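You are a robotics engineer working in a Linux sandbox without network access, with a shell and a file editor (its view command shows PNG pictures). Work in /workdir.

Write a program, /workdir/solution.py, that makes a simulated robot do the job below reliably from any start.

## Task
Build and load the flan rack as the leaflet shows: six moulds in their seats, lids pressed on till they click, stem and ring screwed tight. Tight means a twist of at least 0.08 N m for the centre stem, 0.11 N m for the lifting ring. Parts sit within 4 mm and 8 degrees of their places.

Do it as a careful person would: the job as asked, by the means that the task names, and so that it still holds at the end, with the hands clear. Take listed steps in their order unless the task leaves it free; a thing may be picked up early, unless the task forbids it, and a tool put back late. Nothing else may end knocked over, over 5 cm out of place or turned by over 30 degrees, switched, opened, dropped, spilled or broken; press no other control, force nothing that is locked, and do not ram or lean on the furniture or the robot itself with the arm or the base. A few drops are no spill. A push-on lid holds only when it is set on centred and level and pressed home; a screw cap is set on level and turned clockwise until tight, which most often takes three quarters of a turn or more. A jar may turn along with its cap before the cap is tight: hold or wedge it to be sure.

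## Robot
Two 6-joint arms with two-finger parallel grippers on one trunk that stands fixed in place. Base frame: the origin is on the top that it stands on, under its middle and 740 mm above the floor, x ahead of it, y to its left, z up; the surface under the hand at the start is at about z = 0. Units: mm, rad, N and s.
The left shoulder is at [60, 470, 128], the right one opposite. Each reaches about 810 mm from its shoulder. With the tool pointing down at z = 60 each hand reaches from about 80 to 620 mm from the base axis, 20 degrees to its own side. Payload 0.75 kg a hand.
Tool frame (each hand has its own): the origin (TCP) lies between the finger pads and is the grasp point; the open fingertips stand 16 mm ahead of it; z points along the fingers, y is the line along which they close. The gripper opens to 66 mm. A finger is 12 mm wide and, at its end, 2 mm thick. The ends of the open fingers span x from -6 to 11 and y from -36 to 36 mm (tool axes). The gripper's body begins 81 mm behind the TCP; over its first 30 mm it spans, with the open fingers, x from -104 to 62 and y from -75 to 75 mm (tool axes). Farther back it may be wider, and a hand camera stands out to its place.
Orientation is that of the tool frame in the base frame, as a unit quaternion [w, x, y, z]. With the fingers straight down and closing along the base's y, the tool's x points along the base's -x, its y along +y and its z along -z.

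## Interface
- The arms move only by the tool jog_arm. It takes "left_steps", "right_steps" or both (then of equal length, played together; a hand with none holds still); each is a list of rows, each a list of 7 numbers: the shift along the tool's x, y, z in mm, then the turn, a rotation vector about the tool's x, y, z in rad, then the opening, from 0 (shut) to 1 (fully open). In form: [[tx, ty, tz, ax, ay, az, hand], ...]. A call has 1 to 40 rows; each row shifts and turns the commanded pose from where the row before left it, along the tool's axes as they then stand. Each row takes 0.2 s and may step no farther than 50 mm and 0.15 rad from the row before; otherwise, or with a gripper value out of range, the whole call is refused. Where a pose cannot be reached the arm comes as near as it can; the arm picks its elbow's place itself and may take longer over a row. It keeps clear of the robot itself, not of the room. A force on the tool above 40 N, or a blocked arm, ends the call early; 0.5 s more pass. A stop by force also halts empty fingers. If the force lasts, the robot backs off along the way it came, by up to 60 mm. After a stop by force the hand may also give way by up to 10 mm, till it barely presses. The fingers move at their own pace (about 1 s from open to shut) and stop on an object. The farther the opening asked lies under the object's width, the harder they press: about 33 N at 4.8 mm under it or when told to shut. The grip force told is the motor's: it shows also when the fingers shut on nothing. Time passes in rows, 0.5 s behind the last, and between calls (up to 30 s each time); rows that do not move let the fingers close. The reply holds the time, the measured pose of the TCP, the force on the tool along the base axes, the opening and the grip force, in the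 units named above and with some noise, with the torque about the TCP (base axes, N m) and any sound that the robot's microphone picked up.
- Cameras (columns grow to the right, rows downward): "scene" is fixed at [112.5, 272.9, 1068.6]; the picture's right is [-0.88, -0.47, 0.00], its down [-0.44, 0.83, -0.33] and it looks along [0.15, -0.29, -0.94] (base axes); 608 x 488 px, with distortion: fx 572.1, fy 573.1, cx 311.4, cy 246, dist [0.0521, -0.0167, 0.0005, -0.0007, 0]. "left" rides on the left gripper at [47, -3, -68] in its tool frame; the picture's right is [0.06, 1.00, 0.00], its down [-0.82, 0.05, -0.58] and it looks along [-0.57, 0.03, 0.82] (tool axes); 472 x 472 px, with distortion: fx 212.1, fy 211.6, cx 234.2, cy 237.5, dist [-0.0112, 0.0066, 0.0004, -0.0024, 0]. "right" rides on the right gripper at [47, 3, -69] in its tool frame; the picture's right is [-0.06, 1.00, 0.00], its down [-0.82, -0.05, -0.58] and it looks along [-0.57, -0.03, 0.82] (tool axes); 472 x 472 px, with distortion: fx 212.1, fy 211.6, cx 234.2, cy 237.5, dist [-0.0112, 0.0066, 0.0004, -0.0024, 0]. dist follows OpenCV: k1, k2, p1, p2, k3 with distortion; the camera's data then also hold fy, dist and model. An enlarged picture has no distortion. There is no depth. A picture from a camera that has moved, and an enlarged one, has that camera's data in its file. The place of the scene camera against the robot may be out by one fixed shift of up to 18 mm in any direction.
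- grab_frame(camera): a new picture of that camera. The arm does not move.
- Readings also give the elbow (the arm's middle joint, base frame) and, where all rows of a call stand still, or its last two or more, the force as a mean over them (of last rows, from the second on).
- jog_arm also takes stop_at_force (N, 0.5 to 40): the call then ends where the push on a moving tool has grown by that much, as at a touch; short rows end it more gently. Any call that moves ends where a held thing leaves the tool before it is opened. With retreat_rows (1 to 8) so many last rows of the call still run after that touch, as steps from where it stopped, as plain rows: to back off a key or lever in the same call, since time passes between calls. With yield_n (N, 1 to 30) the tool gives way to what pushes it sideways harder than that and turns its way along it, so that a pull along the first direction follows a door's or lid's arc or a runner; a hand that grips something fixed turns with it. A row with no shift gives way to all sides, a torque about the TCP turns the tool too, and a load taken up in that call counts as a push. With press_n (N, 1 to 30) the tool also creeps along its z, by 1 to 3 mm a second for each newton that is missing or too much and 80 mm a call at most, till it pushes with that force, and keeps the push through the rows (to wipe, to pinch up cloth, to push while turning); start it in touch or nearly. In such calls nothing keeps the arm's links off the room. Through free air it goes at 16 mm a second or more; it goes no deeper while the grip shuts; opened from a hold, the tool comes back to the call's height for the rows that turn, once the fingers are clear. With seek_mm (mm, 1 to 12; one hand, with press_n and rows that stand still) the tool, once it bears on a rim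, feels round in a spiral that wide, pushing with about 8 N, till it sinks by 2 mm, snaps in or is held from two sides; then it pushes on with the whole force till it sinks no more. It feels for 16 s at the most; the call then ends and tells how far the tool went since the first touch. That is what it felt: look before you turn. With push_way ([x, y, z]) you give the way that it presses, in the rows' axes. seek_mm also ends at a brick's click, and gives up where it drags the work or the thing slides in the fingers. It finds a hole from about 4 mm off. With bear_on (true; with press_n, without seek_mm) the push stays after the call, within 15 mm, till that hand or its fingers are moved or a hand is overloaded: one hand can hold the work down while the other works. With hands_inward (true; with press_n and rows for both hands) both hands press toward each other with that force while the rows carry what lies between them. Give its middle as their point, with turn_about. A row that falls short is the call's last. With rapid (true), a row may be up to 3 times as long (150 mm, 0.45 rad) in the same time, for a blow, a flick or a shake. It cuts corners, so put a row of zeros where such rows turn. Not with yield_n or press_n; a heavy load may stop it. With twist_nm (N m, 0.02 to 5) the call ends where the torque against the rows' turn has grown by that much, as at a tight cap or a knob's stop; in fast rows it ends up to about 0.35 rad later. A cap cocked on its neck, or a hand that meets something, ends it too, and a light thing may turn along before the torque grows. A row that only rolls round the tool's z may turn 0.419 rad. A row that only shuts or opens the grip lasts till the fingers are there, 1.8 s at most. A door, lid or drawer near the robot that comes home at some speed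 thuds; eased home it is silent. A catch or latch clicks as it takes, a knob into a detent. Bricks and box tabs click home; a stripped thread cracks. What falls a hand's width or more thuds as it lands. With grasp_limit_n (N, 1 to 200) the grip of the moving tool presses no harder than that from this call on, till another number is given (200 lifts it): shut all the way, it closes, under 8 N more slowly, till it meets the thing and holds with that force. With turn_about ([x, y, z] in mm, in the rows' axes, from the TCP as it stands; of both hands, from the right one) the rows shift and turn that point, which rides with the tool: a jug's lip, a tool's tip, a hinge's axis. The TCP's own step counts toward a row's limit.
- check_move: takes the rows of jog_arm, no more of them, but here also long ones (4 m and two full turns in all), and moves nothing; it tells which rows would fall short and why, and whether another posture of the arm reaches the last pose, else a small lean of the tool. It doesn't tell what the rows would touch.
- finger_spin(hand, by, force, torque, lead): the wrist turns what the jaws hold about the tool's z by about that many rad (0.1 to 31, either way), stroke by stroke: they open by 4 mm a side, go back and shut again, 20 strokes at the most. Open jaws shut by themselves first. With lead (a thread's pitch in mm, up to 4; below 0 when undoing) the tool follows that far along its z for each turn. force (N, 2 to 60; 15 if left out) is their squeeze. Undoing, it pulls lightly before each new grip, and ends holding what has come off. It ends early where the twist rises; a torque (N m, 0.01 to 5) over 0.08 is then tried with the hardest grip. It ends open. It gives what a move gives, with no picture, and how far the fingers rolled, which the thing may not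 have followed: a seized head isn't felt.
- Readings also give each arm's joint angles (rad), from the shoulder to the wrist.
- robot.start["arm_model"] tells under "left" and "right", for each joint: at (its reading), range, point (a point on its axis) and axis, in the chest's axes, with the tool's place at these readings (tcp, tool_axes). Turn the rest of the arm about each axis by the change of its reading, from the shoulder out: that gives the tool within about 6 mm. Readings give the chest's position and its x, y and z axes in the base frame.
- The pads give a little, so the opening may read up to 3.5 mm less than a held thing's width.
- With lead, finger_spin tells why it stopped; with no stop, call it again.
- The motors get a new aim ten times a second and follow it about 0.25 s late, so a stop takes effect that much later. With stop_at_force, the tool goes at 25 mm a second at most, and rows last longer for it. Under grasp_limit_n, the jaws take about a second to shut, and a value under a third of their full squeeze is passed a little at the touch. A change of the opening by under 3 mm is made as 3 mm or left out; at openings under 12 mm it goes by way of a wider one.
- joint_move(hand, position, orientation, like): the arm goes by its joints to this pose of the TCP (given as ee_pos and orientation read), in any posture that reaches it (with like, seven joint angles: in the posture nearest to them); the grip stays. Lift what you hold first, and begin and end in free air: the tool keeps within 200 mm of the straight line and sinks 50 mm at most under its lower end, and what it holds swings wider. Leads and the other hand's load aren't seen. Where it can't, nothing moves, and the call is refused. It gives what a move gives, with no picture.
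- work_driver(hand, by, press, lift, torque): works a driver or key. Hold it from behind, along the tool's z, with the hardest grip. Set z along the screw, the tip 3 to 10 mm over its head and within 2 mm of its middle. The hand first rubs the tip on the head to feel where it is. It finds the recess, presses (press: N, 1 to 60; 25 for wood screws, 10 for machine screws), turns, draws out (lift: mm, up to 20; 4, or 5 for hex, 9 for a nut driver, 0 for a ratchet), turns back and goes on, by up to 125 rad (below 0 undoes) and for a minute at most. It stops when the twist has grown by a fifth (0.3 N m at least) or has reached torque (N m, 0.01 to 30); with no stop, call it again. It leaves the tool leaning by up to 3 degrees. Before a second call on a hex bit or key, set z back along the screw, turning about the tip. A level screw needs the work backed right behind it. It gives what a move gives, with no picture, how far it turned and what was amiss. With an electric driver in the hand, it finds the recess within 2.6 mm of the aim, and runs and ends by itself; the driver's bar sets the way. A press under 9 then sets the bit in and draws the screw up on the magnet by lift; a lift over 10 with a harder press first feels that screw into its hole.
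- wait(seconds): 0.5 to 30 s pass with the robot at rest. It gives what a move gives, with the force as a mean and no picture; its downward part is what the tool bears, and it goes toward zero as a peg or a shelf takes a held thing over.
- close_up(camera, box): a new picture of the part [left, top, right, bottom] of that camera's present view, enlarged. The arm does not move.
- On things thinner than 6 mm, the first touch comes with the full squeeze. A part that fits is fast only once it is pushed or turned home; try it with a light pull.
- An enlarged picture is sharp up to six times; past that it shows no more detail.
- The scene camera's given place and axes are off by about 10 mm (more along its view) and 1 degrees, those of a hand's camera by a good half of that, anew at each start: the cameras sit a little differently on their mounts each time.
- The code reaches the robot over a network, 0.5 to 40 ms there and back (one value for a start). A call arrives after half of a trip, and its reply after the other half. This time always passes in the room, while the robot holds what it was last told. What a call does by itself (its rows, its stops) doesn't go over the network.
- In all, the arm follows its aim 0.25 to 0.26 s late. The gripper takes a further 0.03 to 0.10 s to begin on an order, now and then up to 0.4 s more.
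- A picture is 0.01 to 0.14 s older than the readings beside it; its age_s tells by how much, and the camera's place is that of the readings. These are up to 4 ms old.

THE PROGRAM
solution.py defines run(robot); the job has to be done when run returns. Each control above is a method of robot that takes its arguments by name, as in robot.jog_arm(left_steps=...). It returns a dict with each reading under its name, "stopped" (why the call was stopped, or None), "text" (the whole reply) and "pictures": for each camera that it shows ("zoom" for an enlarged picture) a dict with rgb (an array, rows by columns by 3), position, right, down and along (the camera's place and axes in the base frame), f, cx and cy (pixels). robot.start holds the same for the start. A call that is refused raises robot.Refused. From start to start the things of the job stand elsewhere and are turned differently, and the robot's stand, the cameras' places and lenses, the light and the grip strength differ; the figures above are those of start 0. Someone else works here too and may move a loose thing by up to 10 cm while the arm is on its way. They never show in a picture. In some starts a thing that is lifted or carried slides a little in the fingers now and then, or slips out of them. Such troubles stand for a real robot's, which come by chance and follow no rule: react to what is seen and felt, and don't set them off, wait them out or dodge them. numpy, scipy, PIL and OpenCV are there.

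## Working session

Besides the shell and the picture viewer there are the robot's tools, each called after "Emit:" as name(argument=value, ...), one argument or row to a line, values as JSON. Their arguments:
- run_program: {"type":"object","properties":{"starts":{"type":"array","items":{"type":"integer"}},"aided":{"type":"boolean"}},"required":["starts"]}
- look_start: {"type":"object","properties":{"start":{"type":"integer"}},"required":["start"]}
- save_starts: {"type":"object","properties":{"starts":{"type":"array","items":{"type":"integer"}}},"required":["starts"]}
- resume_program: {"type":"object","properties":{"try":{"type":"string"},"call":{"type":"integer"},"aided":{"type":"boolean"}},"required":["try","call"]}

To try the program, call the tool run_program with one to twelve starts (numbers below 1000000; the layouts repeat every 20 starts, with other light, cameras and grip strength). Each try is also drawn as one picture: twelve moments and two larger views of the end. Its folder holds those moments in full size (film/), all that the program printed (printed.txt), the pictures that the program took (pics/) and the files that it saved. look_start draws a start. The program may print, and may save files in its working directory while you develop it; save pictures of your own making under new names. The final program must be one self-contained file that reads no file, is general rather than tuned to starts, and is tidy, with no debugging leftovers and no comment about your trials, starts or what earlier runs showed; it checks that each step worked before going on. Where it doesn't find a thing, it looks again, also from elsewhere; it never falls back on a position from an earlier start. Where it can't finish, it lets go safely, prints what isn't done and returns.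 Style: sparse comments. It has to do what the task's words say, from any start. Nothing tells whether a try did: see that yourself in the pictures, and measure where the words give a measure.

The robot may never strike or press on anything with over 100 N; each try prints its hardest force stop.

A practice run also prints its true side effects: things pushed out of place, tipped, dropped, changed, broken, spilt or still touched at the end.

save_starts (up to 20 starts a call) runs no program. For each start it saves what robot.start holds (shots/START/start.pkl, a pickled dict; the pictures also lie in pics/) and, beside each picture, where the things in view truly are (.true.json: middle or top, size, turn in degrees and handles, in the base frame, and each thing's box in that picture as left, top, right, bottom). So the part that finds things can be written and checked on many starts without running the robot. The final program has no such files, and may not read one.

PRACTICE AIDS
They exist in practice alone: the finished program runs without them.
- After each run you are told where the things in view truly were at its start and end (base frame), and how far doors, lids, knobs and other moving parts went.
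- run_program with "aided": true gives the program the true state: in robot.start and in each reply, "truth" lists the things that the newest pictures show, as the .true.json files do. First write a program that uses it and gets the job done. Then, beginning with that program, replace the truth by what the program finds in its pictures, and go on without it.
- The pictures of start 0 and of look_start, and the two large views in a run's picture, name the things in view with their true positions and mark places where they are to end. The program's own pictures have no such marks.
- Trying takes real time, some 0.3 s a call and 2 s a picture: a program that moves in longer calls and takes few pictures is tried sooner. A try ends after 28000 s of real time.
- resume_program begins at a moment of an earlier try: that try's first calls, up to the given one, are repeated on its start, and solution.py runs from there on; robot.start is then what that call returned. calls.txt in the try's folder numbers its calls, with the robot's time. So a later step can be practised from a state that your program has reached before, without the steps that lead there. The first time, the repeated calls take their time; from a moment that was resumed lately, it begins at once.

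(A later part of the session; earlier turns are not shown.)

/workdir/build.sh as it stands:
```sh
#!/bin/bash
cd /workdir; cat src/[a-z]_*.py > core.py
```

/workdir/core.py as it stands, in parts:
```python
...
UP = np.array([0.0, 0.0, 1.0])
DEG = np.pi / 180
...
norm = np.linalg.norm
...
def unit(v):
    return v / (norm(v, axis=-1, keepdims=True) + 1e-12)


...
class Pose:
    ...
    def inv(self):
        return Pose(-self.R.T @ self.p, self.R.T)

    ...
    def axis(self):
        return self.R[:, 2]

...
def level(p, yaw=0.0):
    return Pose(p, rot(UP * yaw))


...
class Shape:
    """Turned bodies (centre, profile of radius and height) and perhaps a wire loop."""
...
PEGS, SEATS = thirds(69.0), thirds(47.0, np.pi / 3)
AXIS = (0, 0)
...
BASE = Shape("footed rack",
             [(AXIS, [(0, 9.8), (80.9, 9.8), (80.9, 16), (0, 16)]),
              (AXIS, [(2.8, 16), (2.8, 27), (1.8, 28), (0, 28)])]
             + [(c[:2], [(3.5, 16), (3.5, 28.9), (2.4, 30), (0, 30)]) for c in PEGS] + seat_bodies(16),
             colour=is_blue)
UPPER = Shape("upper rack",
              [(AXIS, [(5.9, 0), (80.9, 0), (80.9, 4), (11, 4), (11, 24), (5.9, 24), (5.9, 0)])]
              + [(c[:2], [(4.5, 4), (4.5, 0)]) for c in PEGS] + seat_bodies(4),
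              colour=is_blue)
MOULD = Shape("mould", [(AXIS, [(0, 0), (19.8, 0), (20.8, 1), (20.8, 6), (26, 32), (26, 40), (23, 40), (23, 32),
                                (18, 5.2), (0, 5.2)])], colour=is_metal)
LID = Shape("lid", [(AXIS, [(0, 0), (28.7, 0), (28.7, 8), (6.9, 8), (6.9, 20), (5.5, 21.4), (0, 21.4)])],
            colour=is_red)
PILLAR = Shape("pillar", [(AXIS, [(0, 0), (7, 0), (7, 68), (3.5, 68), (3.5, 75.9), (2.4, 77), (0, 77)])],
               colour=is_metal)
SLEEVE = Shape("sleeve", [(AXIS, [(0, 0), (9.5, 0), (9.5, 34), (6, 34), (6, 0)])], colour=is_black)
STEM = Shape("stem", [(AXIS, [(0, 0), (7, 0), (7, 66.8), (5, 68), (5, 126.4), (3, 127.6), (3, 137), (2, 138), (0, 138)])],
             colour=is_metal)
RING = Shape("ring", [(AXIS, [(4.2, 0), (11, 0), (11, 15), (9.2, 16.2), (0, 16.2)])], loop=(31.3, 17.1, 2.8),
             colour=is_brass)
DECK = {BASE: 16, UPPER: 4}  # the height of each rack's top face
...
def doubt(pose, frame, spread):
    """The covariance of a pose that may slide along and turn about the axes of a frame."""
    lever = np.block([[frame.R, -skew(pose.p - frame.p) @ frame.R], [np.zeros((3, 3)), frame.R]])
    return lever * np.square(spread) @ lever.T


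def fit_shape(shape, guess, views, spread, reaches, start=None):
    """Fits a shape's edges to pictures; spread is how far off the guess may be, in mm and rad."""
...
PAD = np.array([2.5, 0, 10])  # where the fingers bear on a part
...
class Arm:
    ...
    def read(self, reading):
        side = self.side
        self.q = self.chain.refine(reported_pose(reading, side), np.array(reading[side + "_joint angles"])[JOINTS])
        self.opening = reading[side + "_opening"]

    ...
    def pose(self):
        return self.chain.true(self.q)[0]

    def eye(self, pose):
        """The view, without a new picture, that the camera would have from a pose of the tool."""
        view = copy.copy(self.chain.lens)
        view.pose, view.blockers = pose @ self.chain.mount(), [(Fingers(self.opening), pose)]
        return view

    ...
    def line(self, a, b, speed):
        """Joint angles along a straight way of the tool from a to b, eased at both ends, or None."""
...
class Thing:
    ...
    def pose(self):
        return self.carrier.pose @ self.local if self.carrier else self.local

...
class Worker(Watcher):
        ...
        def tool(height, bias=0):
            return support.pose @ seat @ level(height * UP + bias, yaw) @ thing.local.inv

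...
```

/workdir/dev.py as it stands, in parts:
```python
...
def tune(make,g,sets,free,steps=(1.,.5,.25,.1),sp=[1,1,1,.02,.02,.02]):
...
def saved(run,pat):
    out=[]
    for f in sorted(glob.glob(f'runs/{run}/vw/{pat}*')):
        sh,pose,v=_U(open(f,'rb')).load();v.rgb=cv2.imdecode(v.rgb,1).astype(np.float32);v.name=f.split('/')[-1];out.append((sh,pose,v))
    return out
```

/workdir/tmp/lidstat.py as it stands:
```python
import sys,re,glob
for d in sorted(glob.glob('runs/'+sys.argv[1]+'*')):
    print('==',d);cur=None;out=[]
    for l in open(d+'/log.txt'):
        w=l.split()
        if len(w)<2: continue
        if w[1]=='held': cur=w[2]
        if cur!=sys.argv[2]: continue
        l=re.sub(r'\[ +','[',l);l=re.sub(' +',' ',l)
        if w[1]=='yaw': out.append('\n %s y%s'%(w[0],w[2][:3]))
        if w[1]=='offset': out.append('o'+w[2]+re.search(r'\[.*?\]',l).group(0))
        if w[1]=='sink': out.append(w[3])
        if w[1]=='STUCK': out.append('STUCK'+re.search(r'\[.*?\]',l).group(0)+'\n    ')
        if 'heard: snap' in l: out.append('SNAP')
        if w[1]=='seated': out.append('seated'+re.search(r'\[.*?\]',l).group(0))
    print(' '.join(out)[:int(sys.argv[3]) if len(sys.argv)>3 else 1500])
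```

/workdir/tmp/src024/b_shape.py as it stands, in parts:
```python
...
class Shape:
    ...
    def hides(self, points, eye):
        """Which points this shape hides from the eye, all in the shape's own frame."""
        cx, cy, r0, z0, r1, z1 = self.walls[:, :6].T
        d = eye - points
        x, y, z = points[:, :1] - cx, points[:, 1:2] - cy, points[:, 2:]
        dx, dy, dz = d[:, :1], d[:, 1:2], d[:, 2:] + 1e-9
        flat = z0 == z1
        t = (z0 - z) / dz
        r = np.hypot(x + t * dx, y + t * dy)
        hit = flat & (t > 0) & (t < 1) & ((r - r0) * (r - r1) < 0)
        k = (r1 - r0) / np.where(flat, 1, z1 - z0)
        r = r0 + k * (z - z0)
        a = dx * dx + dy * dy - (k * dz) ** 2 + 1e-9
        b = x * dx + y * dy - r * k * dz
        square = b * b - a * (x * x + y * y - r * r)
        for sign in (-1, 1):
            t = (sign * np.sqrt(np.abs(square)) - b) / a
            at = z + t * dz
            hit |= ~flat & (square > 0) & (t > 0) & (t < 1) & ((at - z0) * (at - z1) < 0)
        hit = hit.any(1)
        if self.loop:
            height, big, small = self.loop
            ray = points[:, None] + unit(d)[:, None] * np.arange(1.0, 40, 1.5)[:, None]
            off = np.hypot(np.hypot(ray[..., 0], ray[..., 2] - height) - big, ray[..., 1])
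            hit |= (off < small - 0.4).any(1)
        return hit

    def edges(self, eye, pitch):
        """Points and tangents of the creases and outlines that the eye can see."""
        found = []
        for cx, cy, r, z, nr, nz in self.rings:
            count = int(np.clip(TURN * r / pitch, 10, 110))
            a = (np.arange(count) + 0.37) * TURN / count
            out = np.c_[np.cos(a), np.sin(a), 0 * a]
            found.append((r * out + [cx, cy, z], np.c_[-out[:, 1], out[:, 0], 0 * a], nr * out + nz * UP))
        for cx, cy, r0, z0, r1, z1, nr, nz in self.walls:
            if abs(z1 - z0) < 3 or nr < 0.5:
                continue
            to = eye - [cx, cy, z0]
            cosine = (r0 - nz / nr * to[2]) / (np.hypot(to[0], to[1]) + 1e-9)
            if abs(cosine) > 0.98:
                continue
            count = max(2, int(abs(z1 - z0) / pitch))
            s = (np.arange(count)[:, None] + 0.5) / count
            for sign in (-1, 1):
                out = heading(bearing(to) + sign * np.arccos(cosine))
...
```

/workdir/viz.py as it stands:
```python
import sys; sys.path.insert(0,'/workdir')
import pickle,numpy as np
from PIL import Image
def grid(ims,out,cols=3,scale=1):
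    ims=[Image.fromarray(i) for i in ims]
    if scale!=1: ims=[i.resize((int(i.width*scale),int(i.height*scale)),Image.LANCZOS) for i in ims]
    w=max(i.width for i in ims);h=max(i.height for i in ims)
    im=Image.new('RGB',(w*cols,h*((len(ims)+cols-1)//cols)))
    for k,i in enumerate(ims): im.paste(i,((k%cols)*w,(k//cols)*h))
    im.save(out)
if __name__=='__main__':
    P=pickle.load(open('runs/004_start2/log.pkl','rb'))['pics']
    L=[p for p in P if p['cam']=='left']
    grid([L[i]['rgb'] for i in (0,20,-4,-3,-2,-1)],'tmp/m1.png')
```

```bash
cd /workdir; cat tmp/slid.py | head -30; grep -l "left the tool" runs/0*/log.txt runs/0*/printed.txt 2>/dev/null; for f in $(grep -l "left the tool" runs/0*/log.txt); do grep -B3 "> .*left the tool" $f | cut -c1-150; done
```

```text
import sys,re,glob,numpy as np
for d in sorted(sum([glob.glob('runs/'+a+'*') for a in sys.argv[1:]],[])):
    out=[];first=None;n=0;state=0
    for l in open(d+'/log.txt'):
        w=l.split()
        if len(w)<3: continue
        if w[1]=='lift' and '34.0]' in l: state=1
        if w[1]=='held' and state:
            m=re.search(r'pad \[(.*?)\] axis \[(.*?)\]',l);v=np.array((m.group(1)+' '+m.group(2)).split(),float)
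            if state==1:
                first=v;n+=1
                if abs(v[0]-2.5)>2.5 or abs(v[2]-9.5)>2.7: out.append(f'{w[0]} {w[2]} first{v}')
                state=2
            else:
                if np.abs(v-first).max()>1.5: out.append(f'{w[0]} {w[2]} d{(v-first).round(1)}')
                state=0
        if 'left the tool' in l and 'TROUBLE' in l: out.append(w[0]+' OUT')
    print(d,n,out)
runs/024_start18/log.txt
runs/026_start10/log.txt
runs/024_start18/printed.txt
runs/026_start10/printed.txt
 516 lift right [ 0.0  0.0 34.0] miss [ -0.6  -2.2 -11.5]
 517 held upper rack   0.64/538 pad [3.0 0.9 8.2] axis [0.8 0.2] moved [0.9 0.8 0.1] [ 0.2 -0.3  0.2] open 21.2
 517 yaw 239.99999999999997 5.062102113533809
 518   > jog_arm {} [333.4, -39.1, 205.0] [1.7, 2.2, 2.3] [-0.09, 0.07, 0.02] 0.0 heard: thud | stopped in row 12 (right hand): the held thing left th
--
 547 lower right [361.4 -44.4  55.5] miss [ 0.3 -1.6 -0.2] [-0.3 -0.2 -0.4] trail [-4.5  5.9  8.4 -3.0 -0.0  1.0]
 548 refit upper rack  0.67/601 [361.7 -46.5   5.9] t3.7 y94 moved [-0.3  0.0 -0.0] [0.0 0.0 0.0]
 549 lower right [361.2 -44.4  31.5] miss [ 0.8 -0.2  0.8] [-0.2 -0.1 -0.0] trail [-4.4  5.4 11.4 -0.4 -2.9  0.3]
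 551   > jog_arm {} [374.4, -46.7, 62.2] [-1.2, -1.9, -0.4] [-0.01, -0.02, -0.01] 0.0 stopped in row 6 (right hand): the held thing left the tool; the
 223 lower left [322.2 377.2  78.0] miss [-3.5 -2.4 -1.5] [-0.9  0.1 -0.0] trail [  0.0  14.2  -5.7 -15.0   6.7   7.4]
 224 refit mould  0.56/431 [322.6 377.2   9.7] t0.3 y-0 moved [ 0.4 -0.1 -0.0] [-0.0 -0.0  0.0]
 225 lower left [322.6 377.1  54.0] miss [ 1.1 -0.2 -0.2] [-0.2  0.2  0.0] trail [  3.0  10.7  -2.4 -20.7   5.8  13.8]
 227   > jog_arm {} [326.4, 375.1, 86.5] [1.1, 0.2, -0.2] [0.01, 0.1, -0.08] 0.0 stopped in row 5 (left hand): the held thing left the tool; the comma
```

```bash
cd /workdir; cat > tmp/rel.py <<'EOF'
from dev import *
import sys,re
np.set_printoptions(precision=1,suppress=True,linewidth=220,floatmode='fixed')
R={}
for run in sorted(glob.glob('runs/026*')):
    run=run[5:]
    for l in open(f'runs/{run}/log.txt'):
        w=l.split()
        if len(w)>2 and w[1]=='seated' and w[2]!='upper':
            n=w[0].zfill(4);S=saved(run,n+'_fit')
            rack=[s for s in S if s[0] in (BASE,UPPER)][0];part=[s for s in S if s[0].name==w[2]][0]
            g=level([*rack[1].p[:2],0 if rack[0] is BASE else 84],rack[1].yaw)
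            fr=fit_shape(rack[0],g,[rack[2]],[2.5,2.5,2,.005,.005,.025],(10,6,3,2))
            fp=fit_shape(part[0],part[1],[part[2]],[2,2,4,.01,.01,.04],(16,10,6,3,2))
            sh=part[0];L=fr.pose.inv(fp.pose.p);deck=DECK[rack[0]]
            spots={MOULD:[s+deck*UP for s in SEATS],LID:[s+(deck+35.5)*UP for s in SEATS],PILLAR:[p+16*UP for p in PEGS],STEM:[20*UP],SLEEVE:[24*UP],RING:[62*UP]}[sh]
            s=min(spots,key=lambda s:norm(s-L));d=fr.pose.R@(L-s);to=unit((part[2].pose.p-fp.pose.p)*[1,1,0])
            R.setdefault((sh.name,rack[0].name),[]).append([d@to,d@np.cross(UP,to),d[2],fr.pose.p[2]-g.p[2],norm(part[2].pose.p-fp.pose.p),fp.score*10])
for k,v in R.items(): v=np.array(v);print(k,len(v),'toward,side,dz,rackz,dist,score',np.median(v,0),v.std(0))
EOF
time python3 -m tmp.rel
```

```text
('stem', 'footed rack') 6 toward,side,dz,rackz,dist,score [  0.4   0.1  -0.5   0.4 170.5   4.1] [0.2 0.0 0.3 0.4 4.3 0.4]
('mould', 'footed rack') 16 toward,side,dz,rackz,dist,score [ -0.3   0.1   0.9   1.0 139.2   5.6] [0.6 0.5 0.2 0.5 9.7 0.4]
('lid', 'footed rack') 15 toward,side,dz,rackz,dist,score [  0.7   0.3   0.8   0.6 125.4   5.6] [0.6 0.8 0.2 0.3 3.9 0.3]
('pillar', 'footed rack') 15 toward,side,dz,rackz,dist,score [ -0.2   0.1   0.2   0.5 163.0   5.2] [ 0.5  0.3  0.8  0.6 10.2  1.3]
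('sleeve', 'upper rack') 5 toward,side,dz,rackz,dist,score [  0.2  -0.3  -0.2   0.6 136.4   6.2] [0.6 0.3 0.3 0.3 8.1 0.3]
('ring', 'upper rack') 4 toward,side,dz,rackz,dist,score [ -0.1  -0.1   0.3   1.1 113.9   4.7] [1.8 0.1 0.2 0.8 7.5 1.6]
('mould', 'upper rack') 12 toward,side,dz,rackz,dist,score [ -0.1   0.2   1.1   0.5 149.4   5.2] [ 0.5  0.9  0.2  0.5 12.3  0.5]
('lid', 'upper rack') 12 toward,side,dz,rackz,dist,score [  1.5  -0.8   0.7   0.5 131.6   5.3] [0.9 0.8 0.3 0.5 5.5 0.6]
real	0m6.054s
user	0m6.047s
sys	0m0.116s
```

```bash
cd /workdir; grep -h "held pillar WEAK\|held ring WEAK" runs/026_start{7,18}/log.txt | cut -c1-130; python3 - <<'EOF'
import glob,numpy as np
from PIL import Image
from viz import grid
fs=['026_start1/ov/0751_fit_ring','026_start7/ov/0668_fit_ring','026_start7/ov/0552_held_ring','026_start7/ov/0404_held_pillar','026_start18/ov/0417_held_pillar','026_start18/ov/0407_fit_footed']
grid([np.array(Image.open('runs/'+f+'.jpg').convert('RGB').resize((470,470))) for f in fs],'tmp/m1.png',3)
EOF
```

```text
 404 held pillar WEAK  0.35/131 pad [ 2.7  0.9 10.1] axis [ 0.3 -0.2] moved [ 0.1 -0.0 -0.3] [ 0.0 -0.1 -0.2] open 12.6
 407 held pillar WEAK  0.35/131 pad [2.9 0.9 9.7] axis [ 0.5 -0.2] moved [-0.0 -0.0 -0.4] [-0.0 -0.2 -0.1] open 12.6
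 552 held ring WEAK  0.30/179 pad [ 1.6 -0.2 10.5] axis [56.7 -0.5] moved [-0.2  0.1  0.1] [-0.1 -0.4  0.0] open 21.1
 555 held ring WEAK SLID 0.34/175 pad [ 1.6 -0.2 10.7] axis [56.6 -0.6] moved [ 0.0 -0.0  0.3] [ 4.0  0.5 -0.7] open 21.1
 417 held pillar WEAK  0.32/139 pad [5.1 0.3 9.1] axis [-9.4  0.1] moved [-0.0 -0.0  0.0] [-0.0 -0.2 -0.0] open 12.6
 420 held pillar WEAK  0.34/139 pad [5.2 0.2 8.8] axis [-9.3  0.1] moved [ 0.0 -0.0 -0.3] [ 0.0 -0.1  0.2] open 12.6
```

View /workdir/tmp/m1.png

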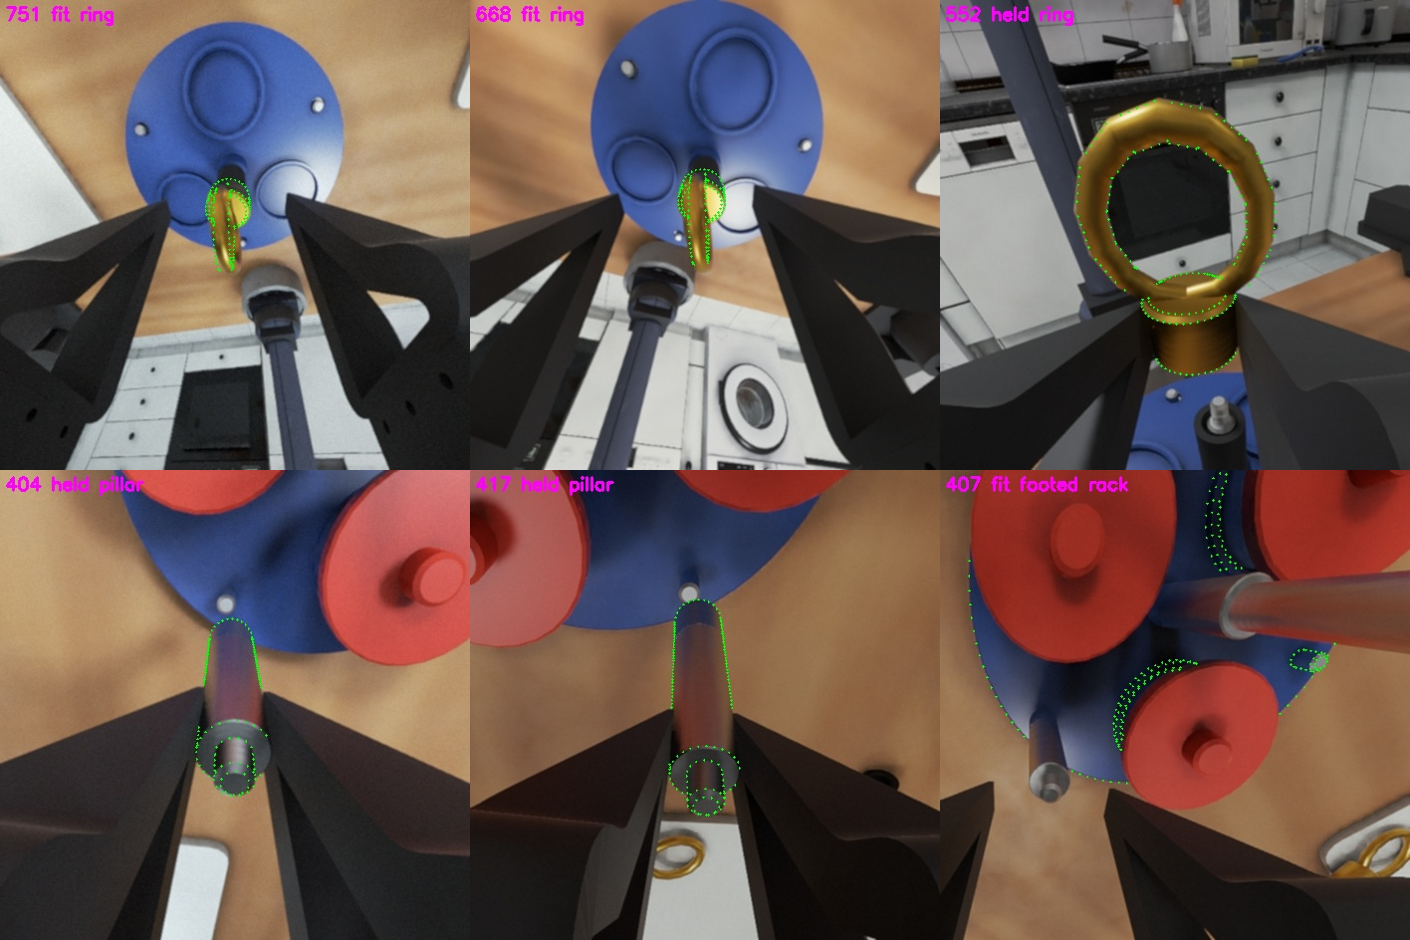

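```bash
cd /workdir; rm -rf tmp/src026; cp -r src tmp/src026; python3 - <<'EOF'
import re
def sub(f,a,b,n=1):
    s=open('src/'+f).read();assert s.count(a)>=1,(f,a);open('src/'+f,'w').write(s.replace(a,b,n))
sub('b_shape.py','''            ray = points[:, None] + unit(d)[:, None] * np.arange(1.0, 40, 1.5)[:, None]
            off = np.hypot(np.hypot(ray[..., 0], ray[..., 2] - height) - big, ray[..., 1])
            hit |= (off < small - 0.4).any(1)
''','''            t = ((height * UP - points) * unit(d)).sum(1)[:, None] + np.arange(-21, 22, 1.5)
            ray = points[:, None] + t[..., None] * unit(d)[:, None]
            off = np.hypot(np.hypot(ray[..., 0], ray[..., 2] - height) - big, ray[..., 1])
            hit |= ((t > 1) & (off < np.where(t > 20, small + 1.5, small - 0.4))).any(1)
''')
sub('b_shape.py','''            out = np.c_[np.cos(a), np.sin(a), 0 * a]
            found.append''','''            out = np.c_[np.cos(a), np.sin(a), 0 * a]
            if abs(eye[2] - z) < 0.04 * norm(eye):
                # Seen edge-on, the circles of one face would all count the same line.
                out = out[(out @ (eye - [cx, cy, z]) > 0) & (nr > 0)]
            found.append''')
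sub('b_shape.py',"np.c_[-out[:, 1], out[:, 0], 0 * a]","np.cross(UP, out)")
EOF
./build.sh; cat > tmp/heldstat.py <<'EOF'
from dev import *
import sys
np.set_printoptions(precision=1,suppress=True,linewidth=220,floatmode='fixed')
n=0
for run in sorted(glob.glob('runs/026*'))+['runs/024_start18']:
    run=run[5:]
    for sh,g,v in saved(run,'*held'):
        k=int(v.name[:4])
        if (run=='026_start1' and k>940) or (run=='026_start5' and k>535) or (run=='026_start18' and k>965): continue
        n+=1;tool=v.blockers[0][1];pads=tool@Pose(PAD)
        firm = doubt(g, pads, [1, 0.3, 1, 0.01, 0.025, 0.02])
        slid = doubt(g, pads, [4, 0.5, 5, 0.02, 0.15, 0.05]) + doubt(g, g, [0, 0, 0, 0, 0, 0.2])
        a,b=fit_shape(sh,g,[v],firm,(6,3,2)),fit_shape(sh,g,[v],slid,(24,12,6,3,2))
        d=norm(a.pose.p-b.pose.p);t=np.arccos(min(1,a.pose.axis@b.pose.axis))/DEG
        r=b.score*b.count/(a.score*a.count)
        if (d>1.2 or t>1.5) and r>1: print(run,v.name[:-4],f'{a.score:.2f}/{a.count} {b.score:.2f}/{b.count} r={r:.2f} d={d:.1f} t={t:.1f}')
print(n)
EOF
time python3 -m tmp.heldstat
```

```text
026_start1 0537_held_sleeve 0.67/75 0.69/74 r=1.01 d=0.2 t=1.5
026_start13 0428_held_pillar 0.38/134 0.46/132 r=1.18 d=3.7 t=3.3
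026_start13 0525_held_ring 0.44/125 0.45/152 r=1.25 d=5.8 t=4.6
026_start13 0533_held_ring 0.47/126 0.48/154 r=1.25 d=5.7 t=4.8
026_start13 0547_held_ring 0.43/125 0.51/122 r=1.15 d=4.6 t=4.2
026_start18 0548_held_sleeve 0.34/81 0.79/87 r=2.47 d=1.5 t=0.7
026_start18 0553_held_sleeve 0.33/88 0.54/89 r=1.66 d=0.6 t=3.9
026_start18 0951_held_lid 0.39/150 0.56/149 r=1.42 d=0.6 t=3.6
026_start5 0341_held_lid 0.40/179 0.46/184 r=1.19 d=0.6 t=3.9
026_start5 0534_held_ring 0.40/127 0.40/153 r=1.20 d=4.6 t=4.0
024_start18 0344_held_lid 0.21/179 0.55/187 r=2.74 d=5.1 t=10.5
024_start18 0488_held_pillar 0.19/137 0.42/131 r=2.12 d=4.5 t=6.4
024_start18 0496_held_pillar 0.31/130 0.41/132 r=1.34 d=3.9 t=3.3
024_start18 0587_held_upper 0.31/485 0.69/496 r=2.25 d=4.7 t=1.4
024_start18 0614_held_upper 0.39/481 0.67/456 r=1.62 d=1.1 t=3.7
024_start18 0624_held_upper 0.33/471 0.68/482 r=2.14 d=5.2 t=1.5
360
real	0m17.973s
user	0m17.293s
sys	0m0.677s
```

```bash
cd /workdir; cat > tmp/mtune.py <<'EOF'
from dev import *
sets=[]
for run in ('026_start13','026_start7','026_start18','026_start5'):
    S=[s for s in saved(run,'*fit_mould') if s[1].p[2]<12][:6]
    for sh,pose,v in S:
        f=fit_shape(sh,pose,[v],[3,3,3,.03,.03,.03],(16,8,4,2));sets.append([[v],f.pose])
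print(len(sets),np.mean([s[1].p[2] for s in sets]))
mk=lambda g:Shape('m',[(AXIS,[(0,0),(g['rb']-1,0),(g['rb'],1),(g['rb'],g['zb']),(g['ro'],g['z1']),(g['ro'],g['z2']),(g['ri'],g['z2']),(g['ri'],g['z3']),(g['rf'],g['zf']),(0,g['zf'])])],colour=is_metal)
g=dict(rb=20.8,zb=6,ro=26,z1=32,z2=40,ri=23,z3=32,rf=18,zf=5.2)
tune(mk,g,sets,['z1','z3','zf','rf','ri','rb','zb'],steps=(.5,.25))
print(np.mean([s[1].p[2] for s in sets]))
EOF
time python3 -m tmp.mtune
```

```text
24 9.871784138221512
0.504 {'rb': 20.8, 'zb': 6.0, 'ro': 26, 'z1': 32.0, 'z2': 40, 'ri': 23.0, 'z3': 32.0, 'rf': 18.0, 'zf': 5.7}
0.508 {'rb': 20.8, 'zb': 6.25, 'ro': 26, 'z1': 31.75, 'z2': 40, 'ri': 23.0, 'z3': 32.25, 'rf': 18.0, 'zf': 5.95}
9.857872771670605
real	0m20.460s
user	0m20.446s
sys	0m0.168s
```

```bash
cd /workdir; python3 tmp/lidstat.py 026 mould 2000 | grep -v "^ *$" | sed 's/seated.*//' | awk '{printf "%s;", $0}' | sed 's/ \+/ /g' | cut -c1-1800; echo; python3 tmp/lidstat.py 026 upper 900 | grep -v "^ *$" | cut -c1-150; python3 tmp/lidstat.py 026 pillar 900 | grep -v "^ *$"| sed 's/seated.*//' | awk '{printf "%s;", $0}' | sed 's/ \+/ /g';  python3 tmp/lidstat.py 026 sleeve 900 | grep -v "^ *$"| sed 's/seated.*//' | awk '{printf "%s;", $0}' | sed 's/ \+/ /g'
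```

```text
== runs/026_start1; 207 y270 o0[-0.1 0.6 9.9] 1.9 1.8 1.8 1.8 ; 230 y29. o2[1.3 -0.4 6.6] 3.4 2.3 2.3 2.3 ; 255 y29. o0[0.3 -0.9 8.9] 1.9 1.9 1.9 1.8 ; 774 y255 o0[-0.1 -0.6 10.2] 1.7 1.7 1.6 1.6 ; 798 y345 o1[0.3 -0.3 8.8] 2.0 2.2 2.2 2.3 ; 822 y90. o2[-0.5 0.9 9.0] 1.9 1.8 1.8 1.8 ;== runs/026_start10; 204 y270 o0[-0.8 -1.0 9.5] 5.4 1.5 1.4 1.3 1.2 ;== runs/026_start13; 203 y270 o0[-0.4 0.3 8.6] 4.8 1.8 1.7 1.7 1.6 ; 227 y330 o1[-0.7 -0.4 10.8] 4.9 1.6 1.8 1.7 1.7 ; 252 y75. o0[0.1 -0.2 8.3] 2.5 2.1 2.0 2.0 ; 683 y29. o1[0.5 0.0 9.8] 2.7 1.8 1.9 1.8 ; 707 y90. o2[0.9 -0.8 8.9] 4.9 3.9 2.2 2.1 2.1 ; 734 y195 o1[-0.7 0.2 9.1] 2.0 1.8 1.6 1.6 ;== runs/026_start18; 194 y255 o0[-0.4 -0.2 9.2] 4.2 0.9 ; 215 y0.0 o2[-0.3 0.1 9.2] 3.5 0.4 ; 238 y45. o0[0.9 -0.2 7.8] 2.7 1.0 ; 810 y239 o0[0.0 0.3 9.1] 2.0 1.0 ; 831 y300 o0[0.6 -0.2 10.8] 0.6 ; 851 y59. o0[1.2 -0.4 8.7] 2.2 1.2 ;== runs/026_start5; 210 y255 o0[-0.6 0.8 8.8] 1.8 1.6 1.6 1.6 ; 233 y0.0 o2[-0.1 -0.1 6.7] 3.4 2.2 2.2 2.2 ; 258 y29. o0[0.5 0.2 8.3] 2.5 1.7 1.6 1.6 ;== runs/026_start7; 204 y225 o0[-0.3 0.4 8.5] 2.4 1.3 1.3 1.3 ; 228 y285 o0[0.3 -0.6 9.3] 1.6 1.4 1.7 1.6 ; 252 y195 o0[-0.6 0.8 9.3] 1.3 1.2 ; 690 y239 o0[0.2 -0.6 9.3] 1.7 1.6 1.6 1.5 ; 713 y330 o0[-0.3 0.7 10.6] 2.6 1.2 ; 734 y59. o2[0.8 -0.3 8.5] 3.1 1.7 1.7 1.7 ;

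== runs/026_start1
 462 y0.0 o4[0.2 0.6 66.4] 45.0 41.7 38.5 34.7 32.9 30.3 28.0 25.5 23.3 20.7 18.4 15.9 14.2 12.8 12.2 7.5 2.8 1.7 -0.1 9.0 8.9 8.8 STUCK[1.1 -2.2 8.7]
     o1[-0.5 -0.3 65.1] 46.2 42.2 35.7 28.0 21.9 16.6 10.9 6.4 1.1 6.5 0.8 seated[-1.0 -0.2 1.1]
== runs/026_start10
== runs/026_start13
 455 y119 o4[0.1 -0.4 65.6] 43.3 36.0 29.4 22.3 16.8 11.5 6.8 2.1 -2.2 9.1 5.0 0.6 seated[-0.3 -0.5 0.6]
== runs/026_start18
 452 y0.0 o0[0.6 -0.3 63.4] 46.2 46.2 46.3 STUCK[-0.0 -0.6 59.3]
     o0[-0.9 -0.2 66.0] 45.8 45.6 45.4 45.2 STUCK[-2.8 -0.6 58.2]
     o1[0.5 1.0 66.9] 46.3 46.3 46.3 46.3 STUCK[0.1 0.8 59.3]
     o0[0.5 -0.9 62.8] 46.2 46.3 46.4 STUCK[0.5 -1.0 59.4]
     o2[-0.9 1.5 62.4] 46.0 46.0 43.9 40.5 39.1 39.1 37.4 37.3 35.2 33.3 32.0 31.8 29.5 28.5 26.6 22.9 22.6 22.1 20.2 16.9 16.2 15.8 13.9 12.0 12.2 11
== runs/026_start5
 455 y0.0 o4[-0.5 -0.1 64.8] 46.7 44.4 40.9 36.7 30.4 25.4 21.6 17.0 11.8 7.9 4.6 -1.1 8.3 4.3 0.5 seated[-0.1 -0.6 0.2]
== runs/026_start7
 429 y239 o1[0.4 0.5 63.5] 47.2 45.4 42.5 39.4 35.4 33.4 33.0 32.5 31.1 31.1 29.7 29.5 29.3 27.4 26.1 25.2 24.1 23.9 22.6 22.6 22.2 20.1 18.9 18.7 18.
     o3[-0.6 -0.8 63.3] 44.9 39.7 35.5 27.9 21.6 16.9 10.8 5.6 1.5 -4.2 5.2 0.8 seated[-0.2 1.1 0.3]
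== runs/026_start1; 380 y330 o0[-0.1 -0.2 17.7] 11.2 3.7 1.0 ; 402 y270 o3[0.3 -0.4 18.2] 11.3 5.0 1.8 1.8 1.8 ; 429 y239 o3[-0.5 -0.8 20.1] 14.0 10.2 6.9 3.1 1.1 ;== runs/026_start10;== runs/026_start13; 366 y195 o2[-0.6 -0.1 18.4] 11.0 4.9 0.4 ; 390 y255 o2[-0.6 -0.6 18.6] 10.8 5.0 -0.5 ; 414 y285 o1[0.8 0.0 16.6] 15.5 15.5 15.4 STUCK[-0.3 -1.3 15.4]; o4[-0.4 -0.5 16.7] 13.1 6.9 2.7 1.0 ;== runs/026_start18; 370 y195 o0[0.0 -0.6 18.4] 10.6 3.2 1.0 ; 392 y255 o0[-0.0 0.6 16.5] 13.6 8.0 1.8 -0.4 ; 415 y285 o2[0.3 0.7 15.3] 13.7 11.3 9.6 8.1 7.9 4.8 3.9 2.4 2.4 1.0 ;== runs/026_start5; 375 y330 o3[0.0 -0.6 18.6] 10.5 3.1 0.7 ; 401 y255 o0[-0.7 0.1 19.3] 10.5 3.9 2.0 1.9 1.9 ; 425 y225 o1[-0.2 0.1 19.1] 12.7 7.8 6.6 5.6 5.3 0.6 ;== runs/026_start7; 356 y195 o0[-0.4 0.0 16.1] 13.5 8.5 2.8 1.2 ; 379 y225 o1[-0.5 -0.4 16.6] 12.0 6.2 0.9 ; 402 y150 o0[0.0 0.5 18.9] 10.7 3.1 0.5 ;== runs/026_start1; 532 y75. o0[0.3 0.6 40.1] 33.6 33.3 27.3 20.3 14.0 8.5 3.6 1.4 1.4 1.4 ;== runs/026_start10;== runs/026_start13; 490 y210 o1[-0.5 0.0 40.0] 32.6 25.2 17.0 11.2 6.9 5.7 3.9 0.9 ;== runs/026_start18; 548 y180 o3[0.1 -0.2 39.7] 34.7 34.6 34.6 24.3 18.5 14.4 12.3 10.8 9.5 9.3 7.8 6.1 5.5 2.6 2.7 2.5 2.5 ;== runs/026_start5; 493 y300 o2[-0.8 0.1 39.7] 33.2 27.3 21.2 16.2 12.1 10.1 8.0 7.6 6.4 6.4 5.9 2.4 2.1 0.9 ;== runs/026_start7; 505 y345 o2[0.3 0.8 41.0] 32.7 29.0 26.4 19.5 14.0 8.4 4.3 4.2 3.3 STUCK[0.4 -1.2 3.3]; o2[-0.3 0.2 42.1] 32.6 26.8 19.9 13.5 7.9 2.2 0.3 ;
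```

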